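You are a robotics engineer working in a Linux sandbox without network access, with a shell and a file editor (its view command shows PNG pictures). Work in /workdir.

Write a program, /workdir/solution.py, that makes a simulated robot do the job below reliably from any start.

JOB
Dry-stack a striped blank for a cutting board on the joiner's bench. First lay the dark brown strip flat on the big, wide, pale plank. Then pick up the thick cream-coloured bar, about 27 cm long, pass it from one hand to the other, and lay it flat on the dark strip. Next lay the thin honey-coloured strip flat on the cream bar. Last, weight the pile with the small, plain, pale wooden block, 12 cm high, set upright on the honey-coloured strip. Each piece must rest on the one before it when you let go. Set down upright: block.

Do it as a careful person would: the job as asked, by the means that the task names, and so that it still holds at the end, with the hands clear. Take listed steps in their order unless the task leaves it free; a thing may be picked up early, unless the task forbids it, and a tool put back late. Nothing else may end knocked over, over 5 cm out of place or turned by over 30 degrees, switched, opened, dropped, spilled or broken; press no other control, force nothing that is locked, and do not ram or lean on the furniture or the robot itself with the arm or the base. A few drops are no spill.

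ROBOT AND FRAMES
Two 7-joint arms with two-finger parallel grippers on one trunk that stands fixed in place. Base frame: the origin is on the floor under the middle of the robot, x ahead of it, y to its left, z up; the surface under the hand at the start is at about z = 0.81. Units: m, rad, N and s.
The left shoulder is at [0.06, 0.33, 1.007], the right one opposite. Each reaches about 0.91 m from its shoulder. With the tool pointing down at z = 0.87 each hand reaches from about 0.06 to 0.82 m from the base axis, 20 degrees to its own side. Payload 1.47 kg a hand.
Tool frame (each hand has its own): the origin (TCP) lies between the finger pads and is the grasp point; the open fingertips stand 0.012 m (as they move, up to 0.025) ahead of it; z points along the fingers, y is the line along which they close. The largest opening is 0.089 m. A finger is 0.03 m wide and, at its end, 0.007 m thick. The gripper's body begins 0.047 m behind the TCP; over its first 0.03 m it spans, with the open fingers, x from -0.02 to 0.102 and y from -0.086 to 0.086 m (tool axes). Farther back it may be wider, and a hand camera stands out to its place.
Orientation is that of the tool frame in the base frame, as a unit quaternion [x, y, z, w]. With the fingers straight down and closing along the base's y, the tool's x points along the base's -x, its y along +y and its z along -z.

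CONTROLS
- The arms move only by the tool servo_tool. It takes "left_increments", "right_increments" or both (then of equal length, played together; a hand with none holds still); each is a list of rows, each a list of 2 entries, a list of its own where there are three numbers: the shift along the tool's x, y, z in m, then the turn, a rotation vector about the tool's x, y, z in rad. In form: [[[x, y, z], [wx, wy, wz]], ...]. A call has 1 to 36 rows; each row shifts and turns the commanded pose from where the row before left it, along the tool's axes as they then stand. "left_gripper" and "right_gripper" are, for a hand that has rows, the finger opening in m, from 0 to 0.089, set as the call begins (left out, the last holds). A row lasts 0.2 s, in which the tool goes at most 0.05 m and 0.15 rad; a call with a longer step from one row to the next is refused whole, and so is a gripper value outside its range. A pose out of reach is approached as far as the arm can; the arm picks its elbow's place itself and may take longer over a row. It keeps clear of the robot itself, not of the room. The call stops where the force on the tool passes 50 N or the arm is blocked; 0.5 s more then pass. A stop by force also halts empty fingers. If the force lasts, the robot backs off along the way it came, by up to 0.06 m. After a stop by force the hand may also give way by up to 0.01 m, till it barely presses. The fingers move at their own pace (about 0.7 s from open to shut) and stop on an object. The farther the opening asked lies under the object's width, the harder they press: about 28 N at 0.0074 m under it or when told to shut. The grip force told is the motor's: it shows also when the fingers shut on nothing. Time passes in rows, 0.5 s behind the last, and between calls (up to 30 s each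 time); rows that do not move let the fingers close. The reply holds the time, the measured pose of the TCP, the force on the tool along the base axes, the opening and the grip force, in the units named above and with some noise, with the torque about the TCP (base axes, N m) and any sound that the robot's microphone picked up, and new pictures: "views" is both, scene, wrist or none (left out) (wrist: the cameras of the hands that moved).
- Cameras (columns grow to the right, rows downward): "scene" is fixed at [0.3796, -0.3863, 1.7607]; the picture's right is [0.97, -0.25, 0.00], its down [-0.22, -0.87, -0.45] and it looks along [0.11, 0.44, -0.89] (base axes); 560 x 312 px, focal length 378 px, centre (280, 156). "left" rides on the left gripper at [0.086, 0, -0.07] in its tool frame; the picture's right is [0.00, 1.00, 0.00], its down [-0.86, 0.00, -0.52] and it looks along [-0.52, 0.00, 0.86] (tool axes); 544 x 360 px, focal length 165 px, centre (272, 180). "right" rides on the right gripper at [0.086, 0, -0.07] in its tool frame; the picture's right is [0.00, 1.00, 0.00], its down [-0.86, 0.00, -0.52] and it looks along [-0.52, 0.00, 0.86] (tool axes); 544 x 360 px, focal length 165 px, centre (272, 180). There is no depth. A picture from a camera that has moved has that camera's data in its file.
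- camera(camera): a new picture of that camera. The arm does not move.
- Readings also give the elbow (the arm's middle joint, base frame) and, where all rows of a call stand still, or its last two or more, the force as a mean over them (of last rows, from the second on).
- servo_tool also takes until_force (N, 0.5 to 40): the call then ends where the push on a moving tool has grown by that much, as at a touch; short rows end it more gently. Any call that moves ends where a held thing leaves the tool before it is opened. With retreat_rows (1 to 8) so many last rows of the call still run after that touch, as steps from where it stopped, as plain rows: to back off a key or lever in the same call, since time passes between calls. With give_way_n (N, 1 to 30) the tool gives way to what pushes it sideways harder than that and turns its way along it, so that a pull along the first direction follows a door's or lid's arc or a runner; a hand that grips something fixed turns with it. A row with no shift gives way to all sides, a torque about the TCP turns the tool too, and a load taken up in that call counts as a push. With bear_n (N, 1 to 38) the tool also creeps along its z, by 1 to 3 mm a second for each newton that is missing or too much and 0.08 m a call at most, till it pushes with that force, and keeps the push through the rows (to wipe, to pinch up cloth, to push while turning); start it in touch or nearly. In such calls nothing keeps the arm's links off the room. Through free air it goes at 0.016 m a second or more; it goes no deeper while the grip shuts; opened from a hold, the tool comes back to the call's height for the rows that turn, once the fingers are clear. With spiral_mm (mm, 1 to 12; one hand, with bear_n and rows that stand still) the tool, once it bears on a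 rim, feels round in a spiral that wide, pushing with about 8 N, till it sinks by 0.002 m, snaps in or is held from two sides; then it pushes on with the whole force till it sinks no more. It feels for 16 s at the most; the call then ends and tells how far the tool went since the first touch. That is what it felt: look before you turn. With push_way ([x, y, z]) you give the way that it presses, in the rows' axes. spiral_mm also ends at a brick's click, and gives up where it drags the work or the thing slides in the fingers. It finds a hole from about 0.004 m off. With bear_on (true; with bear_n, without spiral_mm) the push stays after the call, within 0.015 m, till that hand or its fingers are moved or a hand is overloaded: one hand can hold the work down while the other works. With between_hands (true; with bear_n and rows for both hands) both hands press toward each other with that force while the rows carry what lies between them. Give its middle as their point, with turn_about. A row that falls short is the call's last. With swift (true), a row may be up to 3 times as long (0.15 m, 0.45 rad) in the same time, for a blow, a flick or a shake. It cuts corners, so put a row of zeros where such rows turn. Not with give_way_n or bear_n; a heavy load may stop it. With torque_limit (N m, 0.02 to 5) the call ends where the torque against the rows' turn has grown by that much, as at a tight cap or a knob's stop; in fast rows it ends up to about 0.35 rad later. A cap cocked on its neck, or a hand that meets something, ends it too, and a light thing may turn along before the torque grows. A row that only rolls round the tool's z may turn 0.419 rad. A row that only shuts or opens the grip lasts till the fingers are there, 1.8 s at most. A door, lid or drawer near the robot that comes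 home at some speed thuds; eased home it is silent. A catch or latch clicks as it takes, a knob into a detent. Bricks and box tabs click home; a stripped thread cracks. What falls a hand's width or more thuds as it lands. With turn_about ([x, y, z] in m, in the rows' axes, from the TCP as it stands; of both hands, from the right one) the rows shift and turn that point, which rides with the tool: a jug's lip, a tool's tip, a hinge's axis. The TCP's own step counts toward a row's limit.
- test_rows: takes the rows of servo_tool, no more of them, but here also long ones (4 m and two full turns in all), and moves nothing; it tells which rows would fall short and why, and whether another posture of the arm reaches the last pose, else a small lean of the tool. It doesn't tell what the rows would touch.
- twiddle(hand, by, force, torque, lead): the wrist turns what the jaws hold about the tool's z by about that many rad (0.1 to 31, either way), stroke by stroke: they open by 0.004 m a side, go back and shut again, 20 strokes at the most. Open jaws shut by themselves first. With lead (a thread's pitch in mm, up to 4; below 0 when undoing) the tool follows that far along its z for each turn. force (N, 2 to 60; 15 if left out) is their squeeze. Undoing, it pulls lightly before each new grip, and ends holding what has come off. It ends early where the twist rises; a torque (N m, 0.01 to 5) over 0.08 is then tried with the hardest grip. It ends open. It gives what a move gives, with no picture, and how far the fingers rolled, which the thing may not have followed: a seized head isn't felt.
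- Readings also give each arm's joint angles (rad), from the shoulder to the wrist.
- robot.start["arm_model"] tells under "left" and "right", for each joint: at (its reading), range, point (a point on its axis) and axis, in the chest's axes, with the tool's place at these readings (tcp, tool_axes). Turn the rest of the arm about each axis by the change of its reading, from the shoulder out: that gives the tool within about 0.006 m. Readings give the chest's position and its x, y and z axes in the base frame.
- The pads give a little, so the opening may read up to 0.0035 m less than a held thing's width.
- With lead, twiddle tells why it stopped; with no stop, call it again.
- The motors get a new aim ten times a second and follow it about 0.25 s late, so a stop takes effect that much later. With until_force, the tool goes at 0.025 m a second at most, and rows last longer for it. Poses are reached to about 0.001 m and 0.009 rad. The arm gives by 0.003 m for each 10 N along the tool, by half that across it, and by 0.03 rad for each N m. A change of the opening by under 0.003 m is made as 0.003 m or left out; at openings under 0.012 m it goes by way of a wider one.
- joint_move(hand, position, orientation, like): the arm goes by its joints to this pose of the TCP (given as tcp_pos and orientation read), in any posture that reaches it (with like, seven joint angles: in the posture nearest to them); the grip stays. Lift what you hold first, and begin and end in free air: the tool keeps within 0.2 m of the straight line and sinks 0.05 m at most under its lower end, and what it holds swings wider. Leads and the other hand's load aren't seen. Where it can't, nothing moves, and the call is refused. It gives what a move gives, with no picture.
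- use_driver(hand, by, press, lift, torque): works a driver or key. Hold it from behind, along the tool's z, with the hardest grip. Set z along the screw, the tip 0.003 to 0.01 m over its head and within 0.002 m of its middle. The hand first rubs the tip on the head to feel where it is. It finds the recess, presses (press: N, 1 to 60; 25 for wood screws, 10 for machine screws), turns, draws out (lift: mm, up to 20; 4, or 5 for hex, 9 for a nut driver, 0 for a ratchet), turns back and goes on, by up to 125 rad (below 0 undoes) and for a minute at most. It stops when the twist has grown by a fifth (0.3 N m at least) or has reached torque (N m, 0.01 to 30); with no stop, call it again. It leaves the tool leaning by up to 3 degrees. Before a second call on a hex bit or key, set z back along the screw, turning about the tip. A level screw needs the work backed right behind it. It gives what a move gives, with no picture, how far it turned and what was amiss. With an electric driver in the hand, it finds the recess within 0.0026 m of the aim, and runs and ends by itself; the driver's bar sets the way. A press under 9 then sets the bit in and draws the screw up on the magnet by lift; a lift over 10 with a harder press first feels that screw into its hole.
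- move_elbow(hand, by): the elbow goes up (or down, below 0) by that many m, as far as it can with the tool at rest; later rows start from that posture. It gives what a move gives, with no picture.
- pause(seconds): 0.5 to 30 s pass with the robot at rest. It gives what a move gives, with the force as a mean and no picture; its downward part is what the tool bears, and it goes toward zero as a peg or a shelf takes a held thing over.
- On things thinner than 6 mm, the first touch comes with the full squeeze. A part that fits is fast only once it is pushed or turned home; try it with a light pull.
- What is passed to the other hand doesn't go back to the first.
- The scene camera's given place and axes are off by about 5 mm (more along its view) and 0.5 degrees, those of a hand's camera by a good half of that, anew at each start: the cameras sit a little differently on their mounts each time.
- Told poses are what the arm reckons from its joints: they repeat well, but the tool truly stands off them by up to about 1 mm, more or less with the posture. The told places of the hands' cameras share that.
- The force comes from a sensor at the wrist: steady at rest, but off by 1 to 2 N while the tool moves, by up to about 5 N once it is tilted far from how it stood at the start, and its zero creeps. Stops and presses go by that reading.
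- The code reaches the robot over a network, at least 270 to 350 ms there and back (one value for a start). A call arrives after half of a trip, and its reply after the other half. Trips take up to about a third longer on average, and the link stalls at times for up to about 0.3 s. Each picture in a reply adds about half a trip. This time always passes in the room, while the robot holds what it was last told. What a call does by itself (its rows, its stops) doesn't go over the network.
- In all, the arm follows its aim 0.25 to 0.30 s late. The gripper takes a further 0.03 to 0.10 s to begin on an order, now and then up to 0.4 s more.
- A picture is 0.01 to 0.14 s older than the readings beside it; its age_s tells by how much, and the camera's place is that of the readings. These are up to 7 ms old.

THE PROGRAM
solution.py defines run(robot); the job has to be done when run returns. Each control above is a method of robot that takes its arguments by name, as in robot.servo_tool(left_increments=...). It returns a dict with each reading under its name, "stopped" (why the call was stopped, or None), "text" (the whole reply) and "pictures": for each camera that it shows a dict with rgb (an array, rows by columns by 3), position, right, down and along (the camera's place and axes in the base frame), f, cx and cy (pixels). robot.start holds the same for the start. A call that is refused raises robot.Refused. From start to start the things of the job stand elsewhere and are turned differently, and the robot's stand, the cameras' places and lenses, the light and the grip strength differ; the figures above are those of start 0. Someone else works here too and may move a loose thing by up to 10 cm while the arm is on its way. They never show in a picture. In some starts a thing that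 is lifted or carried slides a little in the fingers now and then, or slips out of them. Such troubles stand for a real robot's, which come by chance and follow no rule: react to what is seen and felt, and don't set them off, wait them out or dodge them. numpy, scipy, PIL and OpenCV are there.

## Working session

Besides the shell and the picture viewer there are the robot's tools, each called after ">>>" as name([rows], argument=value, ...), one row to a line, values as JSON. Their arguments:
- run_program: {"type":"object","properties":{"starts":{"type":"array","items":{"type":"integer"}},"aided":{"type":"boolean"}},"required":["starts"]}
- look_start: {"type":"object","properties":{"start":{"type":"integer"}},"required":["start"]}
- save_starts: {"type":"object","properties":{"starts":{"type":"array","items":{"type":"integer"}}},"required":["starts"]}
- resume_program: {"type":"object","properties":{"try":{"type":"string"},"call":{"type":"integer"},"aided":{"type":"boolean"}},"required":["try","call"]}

Start 0 reads:
time_s: 0.0
left_tcp_pos: [0.3676, 0.1354, 1.0912]
left_orientation: [0.0, 1.0, 0.0, 0.0]
left_contact_force: [0.0, 0.0, 0.0]
left_ft_torque: [0.0, 0.0, 0.0]
left_opening: 0.0889
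left_grasp_force: 0.1
left_joint angles: [0.949, -0.407, -0.302, 2.061, -0.119, 1.471, -2.459]
left_elbow: [0.0322, 0.396, 1.2961]
right_tcp_pos: [0.3489, -0.1777, 1.1315]
right_orientation: [0.001, 1.0, 0.0, -0.001]
right_contact_force: [0.0, 0.0, 0.0]
right_ft_torque: [0.0, 0.0, 0.0]
right_opening: 0.0889
right_grasp_force: 0.1
right_joint angles: [1.117, -0.552, -0.429, 2.016, -0.218, 1.634, -2.409]
right_elbow: [0.0299, -0.441, 1.282]
chest position: [0.0002, 0.0001, 1.0069]
chest axes: [[1.0, -0.0002, 0.0], [0.0002, 1.0, 0.0], [0.0, 0.0, 1.0]]
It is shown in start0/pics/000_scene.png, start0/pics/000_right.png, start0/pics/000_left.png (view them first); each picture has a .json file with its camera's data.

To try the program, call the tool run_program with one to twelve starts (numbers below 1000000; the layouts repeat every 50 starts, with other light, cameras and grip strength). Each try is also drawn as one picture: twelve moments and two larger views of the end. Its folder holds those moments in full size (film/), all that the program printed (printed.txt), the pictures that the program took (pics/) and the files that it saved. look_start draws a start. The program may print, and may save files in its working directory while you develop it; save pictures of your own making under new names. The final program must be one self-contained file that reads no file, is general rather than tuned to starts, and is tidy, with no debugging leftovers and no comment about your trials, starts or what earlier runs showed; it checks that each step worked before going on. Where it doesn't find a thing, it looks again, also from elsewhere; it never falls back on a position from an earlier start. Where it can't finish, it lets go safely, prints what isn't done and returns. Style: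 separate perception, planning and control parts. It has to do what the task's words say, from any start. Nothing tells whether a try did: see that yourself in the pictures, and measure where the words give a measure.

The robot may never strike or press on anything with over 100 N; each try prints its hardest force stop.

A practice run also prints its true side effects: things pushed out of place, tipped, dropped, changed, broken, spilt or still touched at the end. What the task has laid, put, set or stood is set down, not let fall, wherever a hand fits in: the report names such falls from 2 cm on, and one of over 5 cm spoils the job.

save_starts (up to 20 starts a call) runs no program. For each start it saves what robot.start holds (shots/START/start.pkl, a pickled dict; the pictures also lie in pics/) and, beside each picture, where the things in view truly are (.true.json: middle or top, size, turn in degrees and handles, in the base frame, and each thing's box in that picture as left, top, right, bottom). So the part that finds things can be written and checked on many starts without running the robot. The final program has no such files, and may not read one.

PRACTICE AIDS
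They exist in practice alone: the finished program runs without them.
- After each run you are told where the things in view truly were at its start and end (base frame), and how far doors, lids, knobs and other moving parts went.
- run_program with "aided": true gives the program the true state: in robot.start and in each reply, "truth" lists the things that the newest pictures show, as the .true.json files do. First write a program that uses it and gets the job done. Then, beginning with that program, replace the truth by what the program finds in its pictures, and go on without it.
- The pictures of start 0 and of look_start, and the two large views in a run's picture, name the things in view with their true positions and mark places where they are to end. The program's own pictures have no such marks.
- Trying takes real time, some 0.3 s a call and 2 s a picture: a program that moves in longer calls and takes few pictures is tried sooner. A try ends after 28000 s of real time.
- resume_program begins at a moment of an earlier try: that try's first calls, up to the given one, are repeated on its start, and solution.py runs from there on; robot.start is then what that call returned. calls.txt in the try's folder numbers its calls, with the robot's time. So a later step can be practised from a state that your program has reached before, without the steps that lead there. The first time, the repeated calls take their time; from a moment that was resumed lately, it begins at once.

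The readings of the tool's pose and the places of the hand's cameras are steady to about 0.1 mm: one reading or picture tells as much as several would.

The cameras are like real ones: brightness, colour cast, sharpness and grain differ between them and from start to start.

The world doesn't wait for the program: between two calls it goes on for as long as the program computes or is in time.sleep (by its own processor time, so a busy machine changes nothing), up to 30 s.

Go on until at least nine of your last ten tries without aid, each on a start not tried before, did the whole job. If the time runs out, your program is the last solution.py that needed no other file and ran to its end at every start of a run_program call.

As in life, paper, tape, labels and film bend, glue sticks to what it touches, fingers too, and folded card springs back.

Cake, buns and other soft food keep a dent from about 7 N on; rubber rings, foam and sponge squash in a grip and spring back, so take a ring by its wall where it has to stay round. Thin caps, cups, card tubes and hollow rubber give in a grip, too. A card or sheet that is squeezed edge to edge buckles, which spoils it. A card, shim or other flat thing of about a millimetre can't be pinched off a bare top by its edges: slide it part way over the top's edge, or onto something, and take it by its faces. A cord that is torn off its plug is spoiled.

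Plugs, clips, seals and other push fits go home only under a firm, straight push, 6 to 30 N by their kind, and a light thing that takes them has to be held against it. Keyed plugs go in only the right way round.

```bash
cd /workdir; ls -laR . | head -50; cat start0/pics/*.json; nproc; free -g; python3 --version
```

```text
.:
total 16
drwxr-xr-x  4 agent agent 4096 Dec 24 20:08 .
drwxr-xr-x 22 root  root  4096 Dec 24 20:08 ..
drwxr-xr-x  2 agent agent 4096 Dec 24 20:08 pics
drwxr-xr-x  3 agent agent 4096 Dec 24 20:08 start0

./pics:
total 8
drwxr-xr-x 2 agent agent 4096 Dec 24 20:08 .
drwxr-xr-x 4 agent agent 4096 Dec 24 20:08 ..

./start0:
total 12
drwxr-xr-x 3 agent agent 4096 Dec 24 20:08 .
drwxr-xr-x 4 agent agent 4096 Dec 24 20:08 ..
drwxr-xr-x 2 agent agent 4096 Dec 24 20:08 pics

./start0/pics:
total 804
drwxr-xr-x 2 agent agent   4096 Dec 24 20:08 .
drwxr-xr-x 3 agent agent   4096 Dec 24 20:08 ..
-rw-r--r-- 1 agent agent    195 Jan  1  1970 000_left.json
-rw-r--r-- 1 agent agent 258502 Jan  1  1970 000_left.png
-rw-r--r-- 1 agent agent    197 Jan  1  1970 000_right.json
-rw-r--r-- 1 agent agent 270503 Jan  1  1970 000_right.png
-rw-r--r-- 1 agent agent    199 Jan  1  1970 000_scene.json
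-rw-r--r-- 1 agent agent 263870 Jan  1  1970 000_scene.png
{"position": [0.281, 0.136, 1.1617], "right": [0.0012, 1.0, -0.0003], "down": [0.8564, -0.0008, 0.5163], "along": [0.5163, -0.0008, -0.8564], "f": 165.2, "cx": 272.0, "cy": 180.0, "age_s": 0.044}{"position": [0.263, -0.1773, 1.2015], "right": [0.0031, 1.0, -0.0004], "down": [0.8573, -0.0024, 0.5149], "along": [0.5149, -0.0019, -0.8573], "f": 165.2, "cx": 272.0, "cy": 180.0, "age_s": 0.041}{"position": [0.3796, -0.3863, 1.7607], "right": [0.9693, -0.2457, 0.0], "down": [-0.2194, -0.8654, -0.4506], "along": [0.1107, 0.4368, -0.8927], "f": 377.6, "cx": 280.0, "cy": 156.0, "age_s": 0.082}2
               total        used        free      shared  buff/cache   available
Mem:               3           0           3           0           0           3
Swap:              0           0           0
Python 3.13.15
```

View /workdir/start0/pics/000_scene.png

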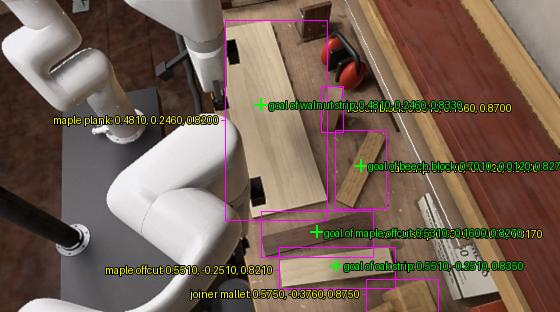

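View /workdir/start0/pics/000_right.png

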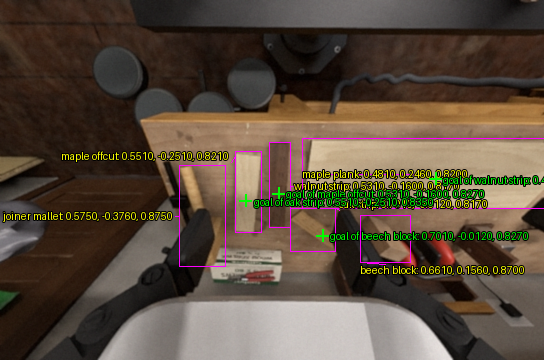

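View /workdir/start0/pics/000_left.png

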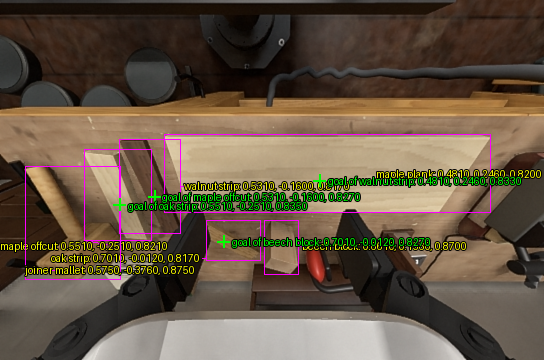

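>>> save_starts(starts=[0,1,2,3,4,5,6,7,8,9,10,11,12,13,14,15,16,17,18,19])

```text
shots/0: start.pkl, pics/000_scene.true.json, pics/000_right.true.json, pics/000_left.true.json
shots/1: start.pkl, pics/000_scene.true.json, pics/000_right.true.json, pics/000_left.true.json
shots/2: start.pkl, pics/000_scene.true.json, pics/000_right.true.json, pics/000_left.true.json
shots/3: start.pkl, pics/000_scene.true.json, pics/000_right.true.json, pics/000_left.true.json
shots/4: start.pkl, pics/000_scene.true.json, pics/000_right.true.json, pics/000_left.true.json
shots/5: start.pkl, pics/000_scene.true.json, pics/000_right.true.json, pics/000_left.true.json
shots/6: start.pkl, pics/000_scene.true.json, pics/000_right.true.json, pics/000_left.true.json
shots/7: start.pkl, pics/000_scene.true.json, pics/000_right.true.json, pics/000_left.true.json
shots/8: start.pkl, pics/000_scene.true.json, pics/000_right.true.json, pics/000_left.true.json
shots/9: start.pkl, pics/000_scene.true.json, pics/000_right.true.json, pics/000_left.true.json
shots/10: start.pkl, pics/000_scene.true.json, pics/000_right.true.json, pics/000_left.true.json
shots/11: start.pkl, pics/000_scene.true.json, pics/000_right.true.json, pics/000_left.true.json
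shots/12: start.pkl, pics/000_scene.true.json, pics/000_right.true.json, pics/000_left.true.json
shots/13: start.pkl, pics/000_scene.true.json, pics/000_right.true.json, pics/000_left.true.json
shots/14: start.pkl, pics/000_scene.true.json, pics/000_right.true.json, pics/000_left.true.json
shots/15: start.pkl, pics/000_scene.true.json, pics/000_right.true.json, pics/000_left.true.json
shots/16: start.pkl, pics/000_scene.true.json, pics/000_right.true.json, pics/000_left.true.json
shots/17: start.pkl, pics/000_scene.true.json, pics/000_right.true.json, pics/000_left.true.json
shots/18: start.pkl, pics/000_scene.true.json, pics/000_right.true.json, pics/000_left.true.json
shots/19: start.pkl, pics/000_scene.true.json, pics/000_right.true.json, pics/000_left.true.json
```

```bash
cd /workdir; ls -R shots/0; cat shots/0/pics/*.true.json; python3 -c "
import pickle
d=pickle.load(open('shots/0/start.pkl','rb'))
for k,v in d.items():
    if k=='pictures':
        for c,p in v.items(): print(c,{a:(b if a!='rgb' else b.shape) for a,b in p.items()})
    else: print(k,repr(v))
"; pip list 2>/dev/null
```

```text
shots/0:
pics
start.pkl

shots/0/pics:
000_left.json
000_left.png
000_left.true.json
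000_right.json
000_right.png
000_right.true.json
000_scene.json
000_scene.png
000_scene.true.json
{"time_s": 0.0, "things": [{"name": "walnut strip", "centre": [0.531, -0.16, 0.817], "size": [0.28, 0.05, 0.014], "yaw": 0.0, "tilt": 0, "foot_top_z": [0.81, 0.824], "box": [119, 139, 180, 233]}, {"name": "maple plank", "centre": [0.481, 0.246, 0.82], "size": [0.66, 0.2, 0.02], "yaw": 90.0, "tilt": 0, "foot_top_z": [0.81, 0.83], "box": [164, 134, 490, 212]}, {"name": "maple offcut", "centre": [0.551, -0.251, 0.821], "size": [0.27, 0.06, 0.022], "yaw": -7.0, "tilt": 0, "foot_top_z": [0.81, 0.832], "box": [84, 149, 151, 240]}, {"name": "oak strip", "centre": [0.701, -0.012, 0.817], "size": [0.24, 0.05, 0.014], "yaw": -132.0, "tilt": 0, "foot_top_z": [0.81, 0.824], "box": [206, 220, 260, 260]}, {"name": "beech block", "centre": [0.661, 0.156, 0.87], "size": [0.04, 0.07, 0.12], "yaw": 155.0, "tilt": 0, "foot_top_z": [0.81, 0.93], "box": [264, 220, 298, 274]}, {"name": "joiner mallet", "centre": [0.575, -0.376, 0.875], "size": [0.082, 0.261, 0.131], "yaw": -90.0, "tilt": 0, "foot_top_z": [0.809, 0.94], "box": [25, 166, 120, 279]}]}{"time_s": 0.0, "things": [{"name": "walnut strip", "centre": [0.531, -0.16, 0.817], "size": [0.28, 0.05, 0.014], "yaw": 0.0, "tilt": 0, "foot_top_z": [0.81, 0.824], "box": [269, 142, 290, 227]}, {"name": "maple plank", "centre": [0.481, 0.246, 0.82], "size": [0.66, 0.2, 0.02], "yaw": 90.0, "tilt": 0, "foot_top_z": [0.81, 0.83], "box": [302, 138, 544, 208]}, {"name": "maple offcut", "centre": [0.551, -0.251, 0.821], "size": [0.27, 0.06, 0.022], "yaw": -7.0, "tilt": 0, "foot_top_z": [0.81, 0.832], "box": [235, 151, 261, 232]}, {"name": "oak strip", "centre": [0.701, -0.012, 0.817], "size": [0.24, 0.05, 0.014], "yaw": -132.0, "tilt": 0, "foot_top_z": [0.81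, 0.824], "box": [290, 208, 335, 251]}, {"name": "beech block", "centre": [0.661, 0.156, 0.87], "size": [0.04, 0.07, 0.12], "yaw": 155.0, "tilt": 0, "foot_top_z": [0.81, 0.93], "box": [360, 215, 410, 262]}, {"name": "joiner mallet", "centre": [0.575, -0.376, 0.875], "size": [0.082, 0.261, 0.131], "yaw": -90.0, "tilt": 0, "foot_top_z": [0.809, 0.94], "box": [179, 165, 225, 266]}]}{"time_s": 0.0, "things": [{"name": "walnut strip", "centre": [0.531, -0.16, 0.817], "size": [0.28, 0.05, 0.014], "yaw": 0.0, "tilt": 0, "foot_top_z": [0.81, 0.824], "box": [261, 211, 373, 257]}, {"name": "maple plank", "centre": [0.481, 0.246, 0.82], "size": [0.66, 0.2, 0.02], "yaw": 90.0, "tilt": 0, "foot_top_z": [0.81, 0.83], "box": [225, 20, 327, 220]}, {"name": "maple offcut", "centre": [0.551, -0.251, 0.821], "size": [0.27, 0.06, 0.022], "yaw": -7.0, "tilt": 0, "foot_top_z": [0.81, 0.832], "box": [279, 247, 395, 288]}, {"name": "oak strip", "centre": [0.701, -0.012, 0.817], "size": [0.24, 0.05, 0.014], "yaw": -132.0, "tilt": 0, "foot_top_z": [0.81, 0.824], "box": [335, 130, 386, 209]}, {"name": "beech block", "centre": [0.661, 0.156, 0.87], "size": [0.04, 0.07, 0.12], "yaw": 155.0, "tilt": 0, "foot_top_z": [0.81, 0.93], "box": [321, 86, 343, 132]}, {"name": "joiner mallet", "centre": [0.575, -0.376, 0.875], "size": [0.082, 0.261, 0.131], "yaw": -90.0, "tilt": 0, "foot_top_z": [0.809, 0.94], "box": [366, 279, 438, 312]}]}stopped None
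text 'time_s: 0.0\nleft_tcp_pos: [0.3676, 0.1354, 1.0912]\nleft_orientation: [0.0, 1.0, 0.0, 0.0]\nleft_contact_force: [0.0, 0.0, 0.0]\nleft_ft_torque: [0.0, 0.0, 0.0]\nleft_opening: 0.0889\nleft_grasp_force: 0.1\nleft_joint angles: [0.949, -0.407, -0.302, 2.061, -0.119, 1.471, -2.459]\nleft_elbow: [0.0322, 0.396, 1.2961]\nright_tcp_pos: [0.3489, -0.1777, 1.1315]\nright_orientation: [0.001, 1.0, 0.0, -0.001]\nright_contact_force: [0.0, 0.0, 0.0]\nright_ft_torque: [0.0, 0.0, 0.0]\nright_opening: 0.0889\nright_grasp_force: 0.1\nright_joint angles: [1.117, -0.552, -0.429, 2.016, -0.218, 1.634, -2.409]\nright_elbow: [0.0299, -0.441, 1.282]\nchest position: [0.0002, 0.0001, 1.0069]\nchest axes: [[1.0, -0.0002, 0.0], [0.0002, 1.0, 0.0], [0.0, 0.0, 1.0]]'
time_s 0.0
left_tcp_pos [0.3676, 0.1354, 1.0912]
left_orientation [0.0, 1.0, 0.0, 0.0]
left_contact_force [0.0, 0.0, 0.0]
left_ft_torque [0.0, 0.0, 0.0]
left_opening 0.0889
left_grasp_force 0.1
left_joint angles [0.949, -0.407, -0.302, 2.061, -0.119, 1.471, -2.459]
left_elbow [0.0322, 0.396, 1.2961]
right_tcp_pos [0.3489, -0.1777, 1.1315]
right_orientation [0.001, 1.0, 0.0, -0.001]
right_contact_force [0.0, 0.0, 0.0]
right_ft_torque [0.0, 0.0, 0.0]
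right_opening 0.0889
right_grasp_force 0.1
right_joint angles [1.117, -0.552, -0.429, 2.016, -0.218, 1.634, -2.409]
right_elbow [0.0299, -0.441, 1.282]
chest position [0.0002, 0.0001, 1.0069]
chest axes [[1.0, -0.0002, 0.0], [0.0002, 1.0, 0.0], [0.0, 0.0, 1.0]]
scene {'position': array([ 0.3796, -0.3863,  1.7607]), 'right': array([ 0.9693, -0.2457,  0.    ]), 'down': array([-0.2194, -0.8654, -0.4506]), 'along': array([ 0.1107,  0.4368, -0.8927]), 'f': 377.6, 'cx': 280.0, 'cy': 156.0, 'age_s': 0.082, 'rgb': (312, 560, 3)}
right {'position': array([ 0.263 , -0.1773,  1.2015]), 'right': array([ 3.1e-03,  1.0e+00, -4.0e-04]), 'down': array([ 0.8573, -0.0024,  0.5149]), 'along': array([ 0.5149, -0.0019, -0.8573]), 'f': 165.2, 'cx': 272.0, 'cy': 180.0, 'age_s': 0.041, 'rgb': (360, 544, 3)}
left {'position': array([0.281 , 0.136 , 1.1617]), 'right': array([ 1.2e-03,  1.0e+00, -3.0e-04]), 'down': array([ 8.564e-01, -8.000e-04,  5.163e-01]), 'along': array([ 5.163e-01, -8.000e-04, -8.564e-01]), 'f': 165.2, 'cx': 272.0, 'cy': 180.0, 'age_s': 0.044, 'rgb': (360, 544, 3)}
arm_model {'left': {'at': [0.94859, -0.40579, -0.30212, 2.06123, -0.11868, 1.47079, -2.46004], 'range': [[-3.05433, 3.05433], [-2.02458, 2.05949], [-3.05433, 3.05433], [-0.05236, 3.15905], [-3.05433, 3.05433], [-1.65806, 3.10669], [-3.05433, 3.05433]], 'point': [[0.06, 0.33, 0.0], [0.06, 0.33, 0.0], [-0.0074, 0.424, 0.2692], [0.0321, 0.3957, 0.289], [0.3085, 0.1832, 0.3312], [0.3085, 0.1832, 0.3312], [0.3675, 0.1354, 0.2342]], 'axis': [[0.0, 0.0, -1.0], [0.8126, 0.5828, 0.0], [0.2301, -0.3208, -0.9188], [0.6165, 0.7785, -0.1175], [-0.7726, 0.6269, 0.1002], [0.6301, 0.7765, 0.0003], [0.0, -0.0005, 1.0]], 'slides': [False, False, False, False, False, False, False], 'tcp': [0.3675, 0.1354, 0.0844], 'tool_axes': [[-1.0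, 0.0001, 0.0], [0.0001, 1.0, 0.0005], [0.0, 0.0005, -1.0]]}, 'right': {'at': [1.11701, -0.55083, -0.4297, 2.01655, -0.21852, 1.6338, -2.40873], 'range': [[-3.05433, 3.05433], [-2.02458, 2.05949], [-3.05433, 3.05433], [-0.05236, 3.15905], [-3.05433, 3.05433], [-1.65806, 3.10669], [-3.05433, 3.05433]], 'point': [[0.06, -0.33, 0.0], [0.06, -0.33, 0.0], [-0.0072, -0.4678, 0.2497], [0.0303, -0.4409, 0.2746], [0.2926, -0.2284, 0.3714], [0.2926, -0.2284, 0.3714], [0.349, -0.1776, 0.2743]], 'axis': [[0.0, 0.0, 1.0], [-0.8988, 0.4383, 0.0], [-0.2294, -0.4704, 0.8521], [-0.6615, 0.7175, 0.218], [0.7431, 0.6663, 0.062], [-0.6676, 0.7445, 0.0017], [-0.0019, 0.0006, -1.0]], 'slides': [False, False, False, False, False, False, False], 'tcp': [0.3487, -0.1775, 0.1245], 'tool_axes': [[-1.0, 0.0019, 0.0019], [0.0019, 1.0, 0.0006], [-0.0019, 0.0006, -1.0]]}}
```

```bash
cd /workdir; cat > tab.py <<'E'
import json,glob,pickle,sys,os
import numpy as np
for s in sorted(int(x) for x in os.listdir('shots')):
    th={}
    for c in ['scene','left','right']:
        for t in json.load(open(f'shots/{s}/pics/000_{c}.true.json'))['things']:
            th.setdefault(t['name'],t).setdefault('seen',[]).append(c[0])
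    d=pickle.load(open(f'shots/{s}/start.pkl','rb'))
    p=d['pictures']['scene']
    print(s,'L',d['left_tcp_pos'],'R',d['right_tcp_pos'],'chest',d['chest position'],'cam',p['position'],p['along'],p['f'],d['pictures']['left']['f'])
    for n in sorted(th):
        t=th[n]
        print('   ',n.ljust(16),t['centre'],t['size'],t['yaw'],t['tilt'],t['foot_top_z'],''.join(t['seen']))
E
python3 tab.py; python3 -c "import cv2,scipy,numpy;print(cv2.__version__,scipy.__version__,numpy.__version__)"; python3 -c "import matplotlib" ; python3 -c "import sklearn"; python3 -c "import torch"
```

```text
0 L [0.3676, 0.1354, 1.0912] R [0.3489, -0.1777, 1.1315] chest [0.0002, 0.0001, 1.0069] cam [ 0.3796 -0.3863  1.7607] [ 0.1107  0.4368 -0.8927] 377.6 165.2
    beech block      [0.661, 0.156, 0.87] [0.04, 0.07, 0.12] 155.0 0 [0.81, 0.93] slr
    joiner mallet    [0.575, -0.376, 0.875] [0.082, 0.261, 0.131] -90.0 0 [0.809, 0.94] slr
    maple offcut     [0.551, -0.251, 0.821] [0.27, 0.06, 0.022] -7.0 0 [0.81, 0.832] slr
    maple plank      [0.481, 0.246, 0.82] [0.66, 0.2, 0.02] 90.0 0 [0.81, 0.83] slr
    oak strip        [0.701, -0.012, 0.817] [0.24, 0.05, 0.014] -132.0 0 [0.81, 0.824] slr
    walnut strip     [0.531, -0.16, 0.817] [0.28, 0.05, 0.014] 0.0 0 [0.81, 0.824] slr
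1 L [0.3592, 0.1562, 1.1024] R [0.3383, -0.1977, 1.125] chest [0.0, -0.0001, 1.0069] cam [ 0.4237 -0.5419  1.5855] [ 0.0339  0.6442 -0.7641] 353.1 165.2
    beech block      [0.734, 0.11, 0.87] [0.04, 0.07, 0.12] 25.0 0 [0.81, 0.93] slr
    bench holdfast   [0.526, -0.428, 0.879] [0.05, 0.272, 0.14] -90.0 0 [0.809, 0.949] slr
    joiner mallet    [0.524, -0.354, 0.875] [0.082, 0.261, 0.131] -90.0 0 [0.809, 0.94] slr
    maple offcut     [0.48, -0.238, 0.821] [0.27, 0.06, 0.022] 0.0 0 [0.81, 0.832] slr
    maple plank      [0.46, 0.242, 0.82] [0.66, 0.2, 0.02] -91.0 0 [0.81, 0.83] slr
    oak strip        [0.675, -0.076, 0.817] [0.24, 0.05, 0.014] 91.0 0 [0.81, 0.824] slr
    walnut strip     [0.48, -0.138, 0.817] [0.28, 0.05, 0.014] 0.0 0 [0.81, 0.824] slr
2 L [0.3814, 0.0916, 1.1333] R [0.3909, -0.2471, 1.0921] chest [-0.0001, -0.0001, 1.0071] cam [0.0155 1.4017 1.9895] [ 0.2251 -0.7232 -0.653 ] 428.6 165.2
    beech block      [0.659, 0.023, 0.87] [0.04, 0.07, 0.12] -76.0 0 [0.81, 0.93] slr
    bench holdfast   [0.473, -0.5, 0.879] [0.05, 0.272, 0.14] -90.0 0 [0.809, 0.949] slr
    ear muffs        [0.647, 0.27, 0.878] [0.161, 0.085, 0.136] -75.0 0 [0.81, 0.946] slr
    joiner mallet    [0.471, -0.426, 0.875] [0.082, 0.261, 0.131] -90.0 0 [0.809, 0.94] slr
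    long padauk plank [0.68, 0.4, 1.235] [2.0, 0.14, 0.03] -90.0 0 [1.22, 1.25] slr
    long pine plank  [0.72, 0.2, 1.202] [2.55, 0.24, 0.035] -90.0 0 [1.185, 1.22] slr
    maple offcut     [0.427, -0.31, 0.821] [0.27, 0.06, 0.022] 0.0 0 [0.81, 0.832] slr
    maple plank      [0.424, 0.224, 0.82] [0.66, 0.2, 0.02] 89.0 0 [0.81, 0.83] slr
    oak strip        [0.637, -0.16, 0.817] [0.24, 0.05, 0.014] -90.0 0 [0.81, 0.824] slr
    pliers           [0.76, -0.302, 0.878] [0.173, 0.04, 0.016] -82.0 1 [0.868, 0.887] slr
    walnut strip     [0.427, -0.21, 0.817] [0.28, 0.05, 0.014] 0.0 0 [0.81, 0.824] slr
3 L [0.3598, 0.1544, 1.0913] R [0.3515, -0.1728, 1.1514] chest [-0.0002, -0.0001, 1.007] cam [0.4403 0.8766 1.6244] [-0.0465 -0.6699 -0.741 ] 299.9 165.2
    beech block      [0.681, 0.102, 0.87] [0.04, 0.07, 0.12] -133.0 0 [0.81, 0.93] slr
    bench holdfast   [0.476, -0.4, 0.879] [0.05, 0.272, 0.14] -90.0 0 [0.809, 0.949] slr
    ear muffs        [0.65, 0.37, 0.878] [0.161, 0.085, 0.136] -75.0 0 [0.81, 0.946] slr
    joiner mallet    [0.475, -0.326, 0.875] [0.082, 0.261, 0.131] -90.0 0 [0.809, 0.94] slr
    long pine plank  [0.77, 0.25, 1.202] [2.55, 0.24, 0.035] -90.0 0 [1.185, 1.22] slr
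    maple offcut     [0.44, -0.183, 0.821] [0.27, 0.06, 0.022] -177.0 0 [0.81, 0.832] slr
    maple plank      [0.41, 0.27, 0.82] [0.66, 0.2, 0.02] -91.0 0 [0.81, 0.83] slr
    oak strip        [0.694, -0.031, 0.817] [0.24, 0.05, 0.014] 0.0 0 [0.81, 0.824] slr
    walnut strip     [0.43, -0.11, 0.817] [0.28, 0.05, 0.014] 0.0 0 [0.81, 0.824] slr
4 L [0.3848, 0.0741, 1.1475] R [0.4046, -0.2247, 1.0957] chest [0.0001, -0.0002, 1.0071] cam [0.3437 0.779  1.6065] [ 0.0411 -0.6543 -0.7551] 317.6 165.2
    beech block      [0.631, 0.111, 0.87] [0.04, 0.07, 0.12] -145.0 0 [0.81, 0.93] slr
    bench holdfast   [0.475, -0.5, 0.879] [0.05, 0.272, 0.14] -90.0 0 [0.809, 0.949] slr
    ear muffs        [0.649, 0.27, 0.878] [0.161, 0.085, 0.136] -75.0 0 [0.81, 0.946] slr
    joiner mallet    [0.473, -0.426, 0.875] [0.082, 0.261, 0.131] -90.0 0 [0.809, 0.94] slr
    long padauk plank [0.68, 0.4, 1.235] [2.0, 0.14, 0.03] -90.0 0 [1.22, 1.25] slr
    long pine plank  [0.72, 0.2, 1.202] [2.55, 0.24, 0.035] -90.0 0 [1.185, 1.22] slr
    maple offcut     [0.353, -0.293, 0.821] [0.27, 0.06, 0.022] 7.0 0 [0.81, 0.832] slr
    maple plank      [0.409, 0.17, 0.82] [0.66, 0.2, 0.02] -91.0 0 [0.81, 0.83] slr
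    oak strip        [0.639, -0.16, 0.817] [0.24, 0.05, 0.014] -90.0 0 [0.81, 0.824] slr
    pliers           [0.762, -0.302, 0.878] [0.173, 0.04, 0.016] -82.0 1 [0.868, 0.887] slr
    walnut strip     [0.429, -0.21, 0.817] [0.28, 0.05, 0.014] 0.0 0 [0.81, 0.824] slr
5 L [0.3587, 0.1584, 1.0887] R [0.3786, -0.1001, 1.101] chest [0.0, -0.0001, 1.0069] cam [ 0.4125 -0.3096  1.7594] [ 0.0646  0.4552 -0.8881] 357.5 165.2
    beech block      [0.768, 0.051, 0.87] [0.04, 0.07, 0.12] 25.0 0 [0.81, 0.93] slr
    bench holdfast   [0.526, -0.347, 0.879] [0.05, 0.272, 0.14] -90.0 0 [0.809, 0.949] slr
    joiner mallet    [0.525, -0.273, 0.875] [0.082, 0.261, 0.131] -90.0 0 [0.809, 0.94] slr
    maple offcut     [0.48, -0.157, 0.821] [0.27, 0.06, 0.022] 0.0 0 [0.81, 0.832] slr
    maple plank      [0.447, 0.364, 0.82] [0.66, 0.2, 0.02] 86.0 0 [0.81, 0.83] slr
    oak strip        [0.69, -0.007, 0.817] [0.24, 0.05, 0.014] -90.0 0 [0.81, 0.824] slr
    walnut strip     [0.48, -0.057, 0.817] [0.28, 0.05, 0.014] 0.0 0 [0.81, 0.824] slr
6 L [0.3662, 0.1381, 1.1049] R [0.4073, -0.2189, 1.0665] chest [0.0, -0.0001, 1.0071] cam [0.0844 1.0622 1.8193] [ 0.2454 -0.6436 -0.725 ] 428.6 165.2
    beech block      [0.653, 0.156, 0.87] [0.04, 0.07, 0.12] 102.0 0 [0.81, 0.93] slr
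    bench holdfast   [0.536, -0.45, 0.879] [0.05, 0.272, 0.14] -90.0 0 [0.809, 0.949] slr
    joiner mallet    [0.534, -0.376, 0.875] [0.082, 0.261, 0.131] -90.0 0 [0.809, 0.94] slr
    long pine plank  [0.77, 0.25, 1.202] [2.55, 0.24, 0.035] -90.0 0 [1.185, 1.22] slr
    maple offcut     [0.464, -0.238, 0.821] [0.27, 0.06, 0.022] -8.0 0 [0.81, 0.832] slr
    maple plank      [0.403, 0.24, 0.82] [0.66, 0.2, 0.02] 93.0 0 [0.81, 0.83] slr
    oak strip        [0.761, -0.029, 0.817] [0.24, 0.05, 0.014] -2.0 0 [0.81, 0.824] slr
    pliers           [0.823, -0.252, 0.878] [0.173, 0.04, 0.016] -82.0 1 [0.868, 0.887] slr
    walnut strip     [0.437, -0.136, 0.817] [0.28, 0.05, 0.014] -179.0 0 [0.81, 0.824] slr
7 L [0.4191, 0.1948, 1.0776] R [0.4524, -0.1964, 1.06] chest [-0.0, -0.0002, 1.0071] cam [-0.0095  0.8582  1.9474] [ 0.2397 -0.54   -0.8068] 414.4 165.2
    beech block      [0.557, 0.107, 0.87] [0.04, 0.07, 0.12] -26.0 0 [0.81, 0.93] slr
    bench holdfast   [0.442, -0.45, 0.879] [0.05, 0.272, 0.14] -90.0 0 [0.809, 0.949] slr
    dowel jig        [0.576, 0.515, 0.875] [0.09, 0.09, 0.13] -85.0 0 [0.81, 0.94] slr
    ear muffs        [0.616, 0.32, 0.878] [0.161, 0.085, 0.136] -75.0 0 [0.81, 0.946] slr
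    joiner mallet    [0.441, -0.376, 0.875] [0.082, 0.261, 0.131] -90.0 0 [0.809, 0.94] slr
    long padauk plank [0.73, 0.45, 1.235] [2.0, 0.14, 0.03] -90.0 0 [1.22, 1.25] slr
    long pine plank  [0.77, 0.25, 1.202] [2.55, 0.24, 0.035] -90.0 0 [1.185, 1.22] slr
    maple offcut     [0.491, -0.278, 0.821] [0.27, 0.06, 0.022] -6.0 0 [0.81, 0.832] slr
    maple plank      [0.376, 0.22, 0.82] [0.66, 0.2, 0.02] -91.0 0 [0.81, 0.83] slr
    oak strip        [0.688, 0.04, 0.817] [0.24, 0.05, 0.014] 122.0 0 [0.81, 0.824] slr
    pliers           [0.729, -0.252, 0.878] [0.173, 0.04, 0.016] -82.0 1 [0.868, 0.887] slr
    screw carton     [0.736, -0.27, 0.84] [0.25, 0.13, 0.06] -94.0 0 [0.81, 0.87] slr
    walnut strip     [0.396, -0.16, 0.817] [0.28, 0.05, 0.014] 0.0 0 [0.81, 0.824] slr
8 L [0.438, 0.1502, 1.0504] R [0.3612, -0.15, 1.1322] chest [-0.0001, 0.0001, 1.0069] cam [0.1138 0.8895 1.464 ] [ 0.2513 -0.7274 -0.6385] 313.1 165.2
    beech block      [0.749, 0.039, 0.87] [0.04, 0.07, 0.12] -14.0 0 [0.81, 0.93] slr
    bench holdfast   [0.476, -0.418, 0.879] [0.05, 0.272, 0.14] -90.0 0 [0.809, 0.949] slr
    ear muffs        [0.65, 0.352, 0.878] [0.161, 0.085, 0.136] -75.0 0 [0.81, 0.946] slr
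    joiner mallet    [0.475, -0.344, 0.875] [0.082, 0.261, 0.131] -90.0 0 [0.809, 0.94] slr
    long pine plank  [0.77, 0.25, 1.202] [2.55, 0.24, 0.035] -90.0 0 [1.185, 1.22] slr
    maple offcut     [0.431, -0.244, 0.821] [0.27, 0.06, 0.022] 176.0 0 [0.81, 0.832] slr
    maple plank      [0.367, 0.246, 0.82] [0.66, 0.2, 0.02] -91.0 0 [0.81, 0.83] slr
    oak strip        [0.596, 0.075, 0.817] [0.24, 0.05, 0.014] 93.0 0 [0.81, 0.824] slr
    walnut strip     [0.43, -0.128, 0.817] [0.28, 0.05, 0.014] 0.0 0 [0.81, 0.824] slr
9 L [0.3679, 0.1349, 1.1402] R [0.3479, -0.1792, 1.1458] chest [0.0, 0.0001, 1.007] cam [0.4238 0.7693 1.6979] [-0.0201 -0.5997 -0.8   ] 288.3 165.2
    beech block      [0.671, 0.09, 0.87] [0.04, 0.07, 0.12] 61.0 0 [0.81, 0.93] slr
    joiner mallet    [0.521, -0.376, 0.875] [0.082, 0.261, 0.131] -90.0 0 [0.809, 0.94] slr
    long pine plank  [0.77, 0.25, 1.202] [2.55, 0.24, 0.035] -90.0 0 [1.185, 1.22] slr
    maple offcut     [0.566, -0.237, 0.821] [0.27, 0.06, 0.022] -177.0 0 [0.81, 0.832] slr
    maple plank      [0.411, 0.227, 0.82] [0.66, 0.2, 0.02] -96.0 0 [0.81, 0.83] slr
    oak strip        [0.708, -0.066, 0.817] [0.24, 0.05, 0.014] 5.0 0 [0.81, 0.824] slr
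    walnut strip     [0.476, -0.16, 0.817] [0.28, 0.05, 0.014] 0.0 0 [0.81, 0.824] slr
10 L [0.4229, 0.1885, 1.0817] R [0.3988, -0.2356, 1.0612] chest [0.0001, -0.0001, 1.0072] cam [-0.3276 -0.5498  2.3273] [ 0.3853  0.3692 -0.8457] 428.6 165.2
    beech block      [0.737, 0.105, 0.87] [0.04, 0.07, 0.12] -179.0 0 [0.81, 0.93] slr
    bench holdfast   [0.437, -0.45, 0.879] [0.05, 0.272, 0.14] -90.0 0 [0.809, 0.949] slr
    dowel jig        [0.571, 0.515, 0.875] [0.09, 0.09, 0.13] -85.0 0 [0.81, 0.94] slr
    ear muffs        [0.611, 0.32, 0.878] [0.161, 0.085, 0.136] -75.0 0 [0.81, 0.946] slr
    joiner mallet    [0.435, -0.376, 0.875] [0.082, 0.261, 0.131] -90.0 0 [0.809, 0.94] slr
    long padauk plank [0.73, 0.45, 1.235] [2.0, 0.14, 0.03] -90.0 0 [1.22, 1.25] slr
    long pine plank  [0.77, 0.25, 1.202] [2.55, 0.24, 0.035] -90.0 0 [1.185, 1.22] slr
    maple offcut     [0.391, -0.26, 0.821] [0.27, 0.06, 0.022] 0.0 0 [0.81, 0.832] slr
    maple plank      [0.371, 0.22, 0.82] [0.66, 0.2, 0.02] -91.0 0 [0.81, 0.83] slr
    oak strip        [0.644, -0.053, 0.817] [0.24, 0.05, 0.014] -19.0 0 [0.81, 0.824] slr
    pliers           [0.724, -0.252, 0.878] [0.173, 0.04, 0.016] -82.0 1 [0.868, 0.887] slr
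    screw carton     [0.731, -0.27, 0.84] [0.25, 0.13, 0.06] -94.0 0 [0.81, 0.87] slr
    walnut strip     [0.391, -0.16, 0.817] [0.28, 0.05, 0.014] 0.0 0 [0.81, 0.824] slr
11 L [0.3632, 0.147, 1.0873] R [0.361, -0.1524, 1.1011] chest [-0.0001, -0.0, 1.0069] cam [ 0.3176 -0.5841  1.9919] [ 0.078   0.4955 -0.8651] 428.6 165.2
    beech block      [0.712, -0.007, 0.87] [0.04, 0.07, 0.12] 172.0 0 [0.81, 0.93] slr
    bench holdfast   [0.476, -0.394, 0.879] [0.05, 0.272, 0.14] -90.0 0 [0.809, 0.949] slr
    ear muffs        [0.65, 0.376, 0.878] [0.161, 0.085, 0.136] -75.0 0 [0.81, 0.946] slr
    joiner mallet    [0.474, -0.32, 0.875] [0.082, 0.261, 0.131] -90.0 0 [0.809, 0.94] slr
    long pine plank  [0.77, 0.25, 1.202] [2.55, 0.24, 0.035] -90.0 0 [1.185, 1.22] slr
    maple offcut     [0.43, -0.204, 0.821] [0.27, 0.06, 0.022] 0.0 0 [0.81, 0.832] slr
    maple plank      [0.41, 0.276, 0.82] [0.66, 0.2, 0.02] -91.0 0 [0.81, 0.83] slr
    oak strip        [0.64, -0.054, 0.817] [0.24, 0.05, 0.014] -90.0 0 [0.81, 0.824] slr
    walnut strip     [0.43, -0.104, 0.817] [0.28, 0.05, 0.014] 0.0 0 [0.81, 0.824] slr
12 L [0.4096, 0.2143, 1.0966] R [0.3826, -0.0844, 1.1131] chest [0.0001, 0.0001, 1.007] cam [0.4599 1.027  1.4928] [-0.0664 -0.7677 -0.6373] 328.8 165.2
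    beech block      [0.634, 0.168, 0.87] [0.04, 0.07, 0.12] -84.0 0 [0.81, 0.93] slr
    bench holdfast   [0.476, -0.339, 0.879] [0.05, 0.272, 0.14] -90.0 0 [0.809, 0.949] slr
    ear muffs        [0.65, 0.431, 0.878] [0.161, 0.085, 0.136] -75.0 0 [0.81, 0.946] slr
    joiner mallet    [0.475, -0.265, 0.875] [0.082, 0.261, 0.131] -90.0 0 [0.809, 0.94] slr
    long pine plank  [0.77, 0.3, 1.202] [2.55, 0.24, 0.035] -90.0 0 [1.185, 1.22] slr
    maple offcut     [0.43, -0.149, 0.821] [0.27, 0.06, 0.022] 0.0 0 [0.81, 0.832] slr
    maple plank      [0.41, 0.331, 0.82] [0.66, 0.2, 0.02] -91.0 0 [0.81, 0.83] slr
    oak strip        [0.64, 0.001, 0.817] [0.24, 0.05, 0.014] -90.0 0 [0.81, 0.824] slr
    pliers           [0.763, -0.141, 0.878] [0.173, 0.04, 0.016] -82.0 1 [0.868, 0.887] slr
    walnut strip     [0.43, -0.049, 0.817] [0.28, 0.05, 0.014] 0.0 0 [0.81, 0.824] slr
13 L [0.4419, 0.1368, 1.0459] R [0.4343, -0.1609, 1.0628] chest [-0.0001, -0.0002, 1.0069] cam [0.4407 1.0017 1.9232] [-0.0519 -0.6335 -0.772 ] 421.3 165.2
    beech block      [0.637, 0.102, 0.87] [0.04, 0.07, 0.12] -167.0 0 [0.81, 0.93] slr
    bench holdfast   [0.435, -0.45, 0.879] [0.05, 0.272, 0.14] -90.0 0 [0.809, 0.949] slr
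    dowel jig        [0.569, 0.515, 0.875] [0.09, 0.09, 0.13] -85.0 0 [0.81, 0.94] slr
    ear muffs        [0.609, 0.32, 0.878] [0.161, 0.085, 0.136] -75.0 0 [0.81, 0.946] slr
    joiner mallet    [0.434, -0.376, 0.875] [0.082, 0.261, 0.131] -90.0 0 [0.809, 0.94] slr
    long pine plank  [0.77, 0.25, 1.202] [2.55, 0.24, 0.035] -90.0 0 [1.185, 1.22] slr
    maple offcut     [0.392, -0.241, 0.821] [0.27, 0.06, 0.022] -4.0 0 [0.81, 0.832] slr
    maple plank      [0.369, 0.22, 0.82] [0.66, 0.2, 0.02] -91.0 0 [0.81, 0.83] slr
    oak strip        [0.619, -0.017, 0.817] [0.24, 0.05, 0.014] 0.0 0 [0.81, 0.824] slr
    pliers           [0.722, -0.252, 0.878] [0.173, 0.04, 0.016] -82.0 1 [0.868, 0.887] slr
    screw carton     [0.729, -0.27, 0.84] [0.25, 0.13, 0.06] -94.0 0 [0.81, 0.87] slr
    walnut strip     [0.389, -0.16, 0.817] [0.28, 0.05, 0.014] 0.0 0 [0.81, 0.824] slr
14 L [0.3612, 0.1509, 1.0862] R [0.39, -0.2492, 1.0639] chest [-0.0001, 0.0001, 1.0071] cam [0.4162 0.8381 1.6009] [ 0.0106 -0.6892 -0.7245] 290.8 165.2
    beech block      [0.669, 0.081, 0.87] [0.04, 0.07, 0.12] 10.0 0 [0.81, 0.93] slr
    bench holdfast   [0.538, -0.45, 0.879] [0.05, 0.272, 0.14] -90.0 0 [0.809, 0.949] slr
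    joiner mallet    [0.536, -0.376, 0.875] [0.082, 0.261, 0.131] -90.0 0 [0.809, 0.94] slr
    long pine plank  [0.77, 0.25, 1.202] [2.55, 0.24, 0.035] -90.0 0 [1.185, 1.22] slr
    maple offcut     [0.525, -0.267, 0.821] [0.27, 0.06, 0.022] 169.0 0 [0.81, 0.832] slr
    maple plank      [0.472, 0.22, 0.82] [0.66, 0.2, 0.02] -91.0 0 [0.81, 0.83] slr
    oak strip        [0.702, -0.11, 0.817] [0.24, 0.05, 0.014] -90.0 0 [0.81, 0.824] slr
    walnut strip     [0.492, -0.16, 0.817] [0.28, 0.05, 0.014] 0.0 0 [0.81, 0.824] slr
15 L [0.3584, 0.1565, 1.1441] R [0.3563, -0.1622, 1.09] chest [0.0001, -0.0, 1.007] cam [0.297  0.7829 1.6682] [ 0.1222 -0.5931 -0.7958] 273.6 165.2
    beech block      [0.627, 0.219, 0.87] [0.04, 0.07, 0.12] -58.0 0 [0.81, 0.93] slr
    bench holdfast   [0.528, -0.4, 0.879] [0.05, 0.272, 0.14] -90.0 0 [0.809, 0.949] slr
    joiner mallet    [0.527, -0.326, 0.875] [0.082, 0.261, 0.131] -90.0 0 [0.809, 0.94] slr
    long pine plank  [0.77, 0.3, 1.202] [2.55, 0.24, 0.035] -90.0 0 [1.185, 1.22] slr
    maple offcut     [0.482, -0.21, 0.821] [0.27, 0.06, 0.022] 0.0 0 [0.81, 0.832] slr
    maple plank      [0.462, 0.27, 0.82] [0.66, 0.2, 0.02] -91.0 0 [0.81, 0.83] slr
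    oak strip        [0.692, -0.06, 0.817] [0.24, 0.05, 0.014] -90.0 0 [0.81, 0.824] slr
    walnut strip     [0.482, -0.11, 0.817] [0.28, 0.05, 0.014] 0.0 0 [0.81, 0.824] slr
16 L [0.3794, 0.0951, 1.1297] R [0.3665, -0.1378, 1.0889] chest [-0.0, 0.0003, 1.007] cam [ 0.2719 -0.4055  1.7667] [ 0.1416  0.4344 -0.8895] 395.2 165.2
    beech block      [0.657, 0.112, 0.87] [0.04, 0.07, 0.12] -50.0 0 [0.81, 0.93] slr
    bench holdfast   [0.515, -0.45, 0.879] [0.05, 0.272, 0.14] -90.0 0 [0.809, 0.949] slr
    joiner mallet    [0.513, -0.376, 0.875] [0.082, 0.261, 0.131] -90.0 0 [0.809, 0.94] slr
    long pine plank  [0.77, 0.25, 1.202] [2.55, 0.24, 0.035] -90.0 0 [1.185, 1.22] slr
    maple offcut     [0.469, -0.26, 0.821] [0.27, 0.06, 0.022] 0.0 0 [0.81, 0.832] slr
    maple plank      [0.406, 0.237, 0.82] [0.66, 0.2, 0.02] -101.0 0 [0.81, 0.83] slr
    oak strip        [0.746, -0.065, 0.817] [0.24, 0.05, 0.014] 17.0 0 [0.81, 0.824] slr
    walnut strip     [0.459, -0.163, 0.817] [0.28, 0.05, 0.014] 6.0 0 [0.81, 0.824] slr
17 L [0.4215, 0.1911, 1.0463] R [0.3354, -0.2004, 1.1155] chest [-0.0001, 0.0, 1.0073] cam [ 0.5582 -0.3681  1.7542] [-0.1238  0.4396 -0.8896] 318.7 165.2
    beech block      [0.59, 0.123, 0.87] [0.04, 0.07, 0.12] -131.0 0 [0.81, 0.93] slr
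    bench holdfast   [0.476, -0.429, 0.879] [0.05, 0.272, 0.14] -90.0 0 [0.809, 0.949] slr
    dowel jig        [0.61, 0.536, 0.875] [0.09, 0.09, 0.13] -85.0 0 [0.81, 0.94] slr
    ear muffs        [0.65, 0.341, 0.878] [0.161, 0.085, 0.136] -75.0 0 [0.81, 0.946] slr
    joiner mallet    [0.474, -0.355, 0.875] [0.082, 0.261, 0.131] -90.0 0 [0.809, 0.94] slr
    long padauk plank [0.73, 0.45, 1.235] [2.0, 0.14, 0.03] -90.0 0 [1.22, 1.25] slr
    long pine plank  [0.77, 0.25, 1.202] [2.55, 0.24, 0.035] -90.0 0 [1.185, 1.22] slr
    maple offcut     [0.43, -0.239, 0.821] [0.27, 0.06, 0.022] 0.0 0 [0.81, 0.832] slr
    maple plank      [0.387, 0.306, 0.82] [0.66, 0.2, 0.02] 84.0 0 [0.81, 0.83] slr
    oak strip        [0.64, -0.089, 0.817] [0.24, 0.05, 0.014] -90.0 0 [0.81, 0.824] slr
    walnut strip     [0.43, -0.139, 0.817] [0.28, 0.05, 0.014] 0.0 0 [0.81, 0.824] slr
18 L [0.3639, 0.1441, 1.1204] R [0.4093, -0.2161, 1.0763] chest [-0.0, -0.0001, 1.007] cam [0.3372 0.7977 1.6138] [ 0.066  -0.6393 -0.7661] 296.9 165.2
    beech block      [0.657, 0.162, 0.87] [0.04, 0.07, 0.12] -147.0 0 [0.81, 0.93] slr
    bench holdfast   [0.489, -0.45, 0.879] [0.05, 0.272, 0.14] -90.0 0 [0.809, 0.949] slr
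    ear muffs        [0.663, 0.32, 0.878] [0.161, 0.085, 0.136] -75.0 0 [0.81, 0.946] slr
    joiner mallet    [0.487, -0.376, 0.875] [0.082, 0.261, 0.131] -90.0 0 [0.809, 0.94] slr
    maple offcut     [0.451, -0.267, 0.821] [0.27, 0.06, 0.022] -6.0 0 [0.81, 0.832] slr
    maple plank      [0.423, 0.22, 0.82] [0.66, 0.2, 0.02] -91.0 0 [0.81, 0.83] slr
    oak strip        [0.651, -0.002, 0.817] [0.24, 0.05, 0.014] 129.0 0 [0.81, 0.824] slr
    pliers           [0.776, -0.252, 0.878] [0.173, 0.04, 0.016] -82.0 1 [0.868, 0.887] slr
    screw carton     [0.783, -0.27, 0.84] [0.25, 0.13, 0.06] -94.0 0 [0.81, 0.87] slr
    walnut strip     [0.443, -0.16, 0.817] [0.28, 0.05, 0.014] 0.0 0 [0.81, 0.824] slr
19 L [0.3587, 0.1587, 1.0875] R [0.417, -0.201, 1.0516] chest [0.0002, -0.0, 1.0069] cam [0.5269 0.9562 1.4658] [-0.1463 -0.7748 -0.615 ] 340.5 165.2
    beech block      [0.611, 0.099, 0.87] [0.04, 0.07, 0.12] -89.0 0 [0.81, 0.93] slr
    bench holdfast   [0.476, -0.406, 0.879] [0.05, 0.272, 0.14] -90.0 0 [0.809, 0.949] slr
    ear muffs        [0.65, 0.364, 0.878] [0.161, 0.085, 0.136] -75.0 0 [0.81, 0.946] slr
    joiner mallet    [0.474, -0.332, 0.875] [0.082, 0.261, 0.131] -90.0 0 [0.809, 0.94] slr
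    long pine plank  [0.77, 0.25, 1.202] [2.55, 0.24, 0.035] -90.0 0 [1.185, 1.22] slr
    maple offcut     [0.43, -0.216, 0.821] [0.27, 0.06, 0.022] 0.0 0 [0.81, 0.832] slr
    maple plank      [0.41, 0.264, 0.82] [0.66, 0.2, 0.02] -91.0 0 [0.81, 0.83] slr
    oak strip        [0.64, -0.066, 0.817] [0.24, 0.05, 0.014] -90.0 0 [0.81, 0.824] slr
    pliers           [0.763, -0.208, 0.878] [0.173, 0.04, 0.016] -82.0 1 [0.868, 0.887] slr
    screw carton     [0.77, -0.226, 0.84] [0.25, 0.13, 0.06] -94.0 0 [0.81, 0.87] slr
    walnut strip     [0.43, -0.116, 0.817] [0.28, 0.05, 0.014] 0.0 0 [0.81, 0.824] slr
4.12.0 1.16.1 2.3.5Traceback (most recent call last):
  File "<string>", line 1, in <module>
    import matplotlib
ModuleNotFoundError: No module named 'matplotlib'
Traceback (most recent call last):
  File "<string>", line 1, in <module>
    import sklearn
ModuleNotFoundError: No module named 'sklearn'
Traceback (most recent call last):
  File "<string>", line 1, in <module>
    import torch
ModuleNotFoundError: No module named 'torch'
```

```bash
cd /workdir; cat > mont.py <<'E'
import sys,cv2,numpy as np
def mont(paths,out,cols=3,scale=1.0,labels=None):
    ims=[cv2.imread(p) if isinstance(p,str) else p for p in paths]
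    ims=[cv2.resize(i,None,fx=scale,fy=scale,interpolation=cv2.INTER_CUBIC if scale>1 else cv2.INTER_AREA) for i in ims]
    h=max(i.shape[0] for i in ims); w=max(i.shape[1] for i in ims)
    rows=(len(ims)+cols-1)//cols
    M=np.zeros((rows*h,cols*w,3),np.uint8)
    for k,i in enumerate(ims):
        r,c=divmod(k,cols)
        M[r*h:r*h+i.shape[0],c*w:c*w+i.shape[1]]=i
        lab=labels[k] if labels else (paths[k][-28:] if isinstance(paths[k],str) else str(k))
        cv2.putText(M,lab,(c*w+4,r*h+14),cv2.FONT_HERSHEY_SIMPLEX,0.45,(0,255,255),1)
    cv2.imwrite(out,M)
if __name__=='__main__':
    mont(sys.argv[4:],sys.argv[1],int(sys.argv[2]),float(sys.argv[3]))
E
mkdir -p v; python3 mont.py v/a.png 3 1 $(for s in 0 1 2 3; do for c in scene left right; do echo shots/$s/pics/000_$c.png; done; done); python3 mont.py v/b.png 3 1 $(for s in 4 5 6 7 8 9 10 11 12 13 14 15; do for c in scene; do echo shots/$s/pics/000_$c.png; done; done)
```

```text
(no output)
```

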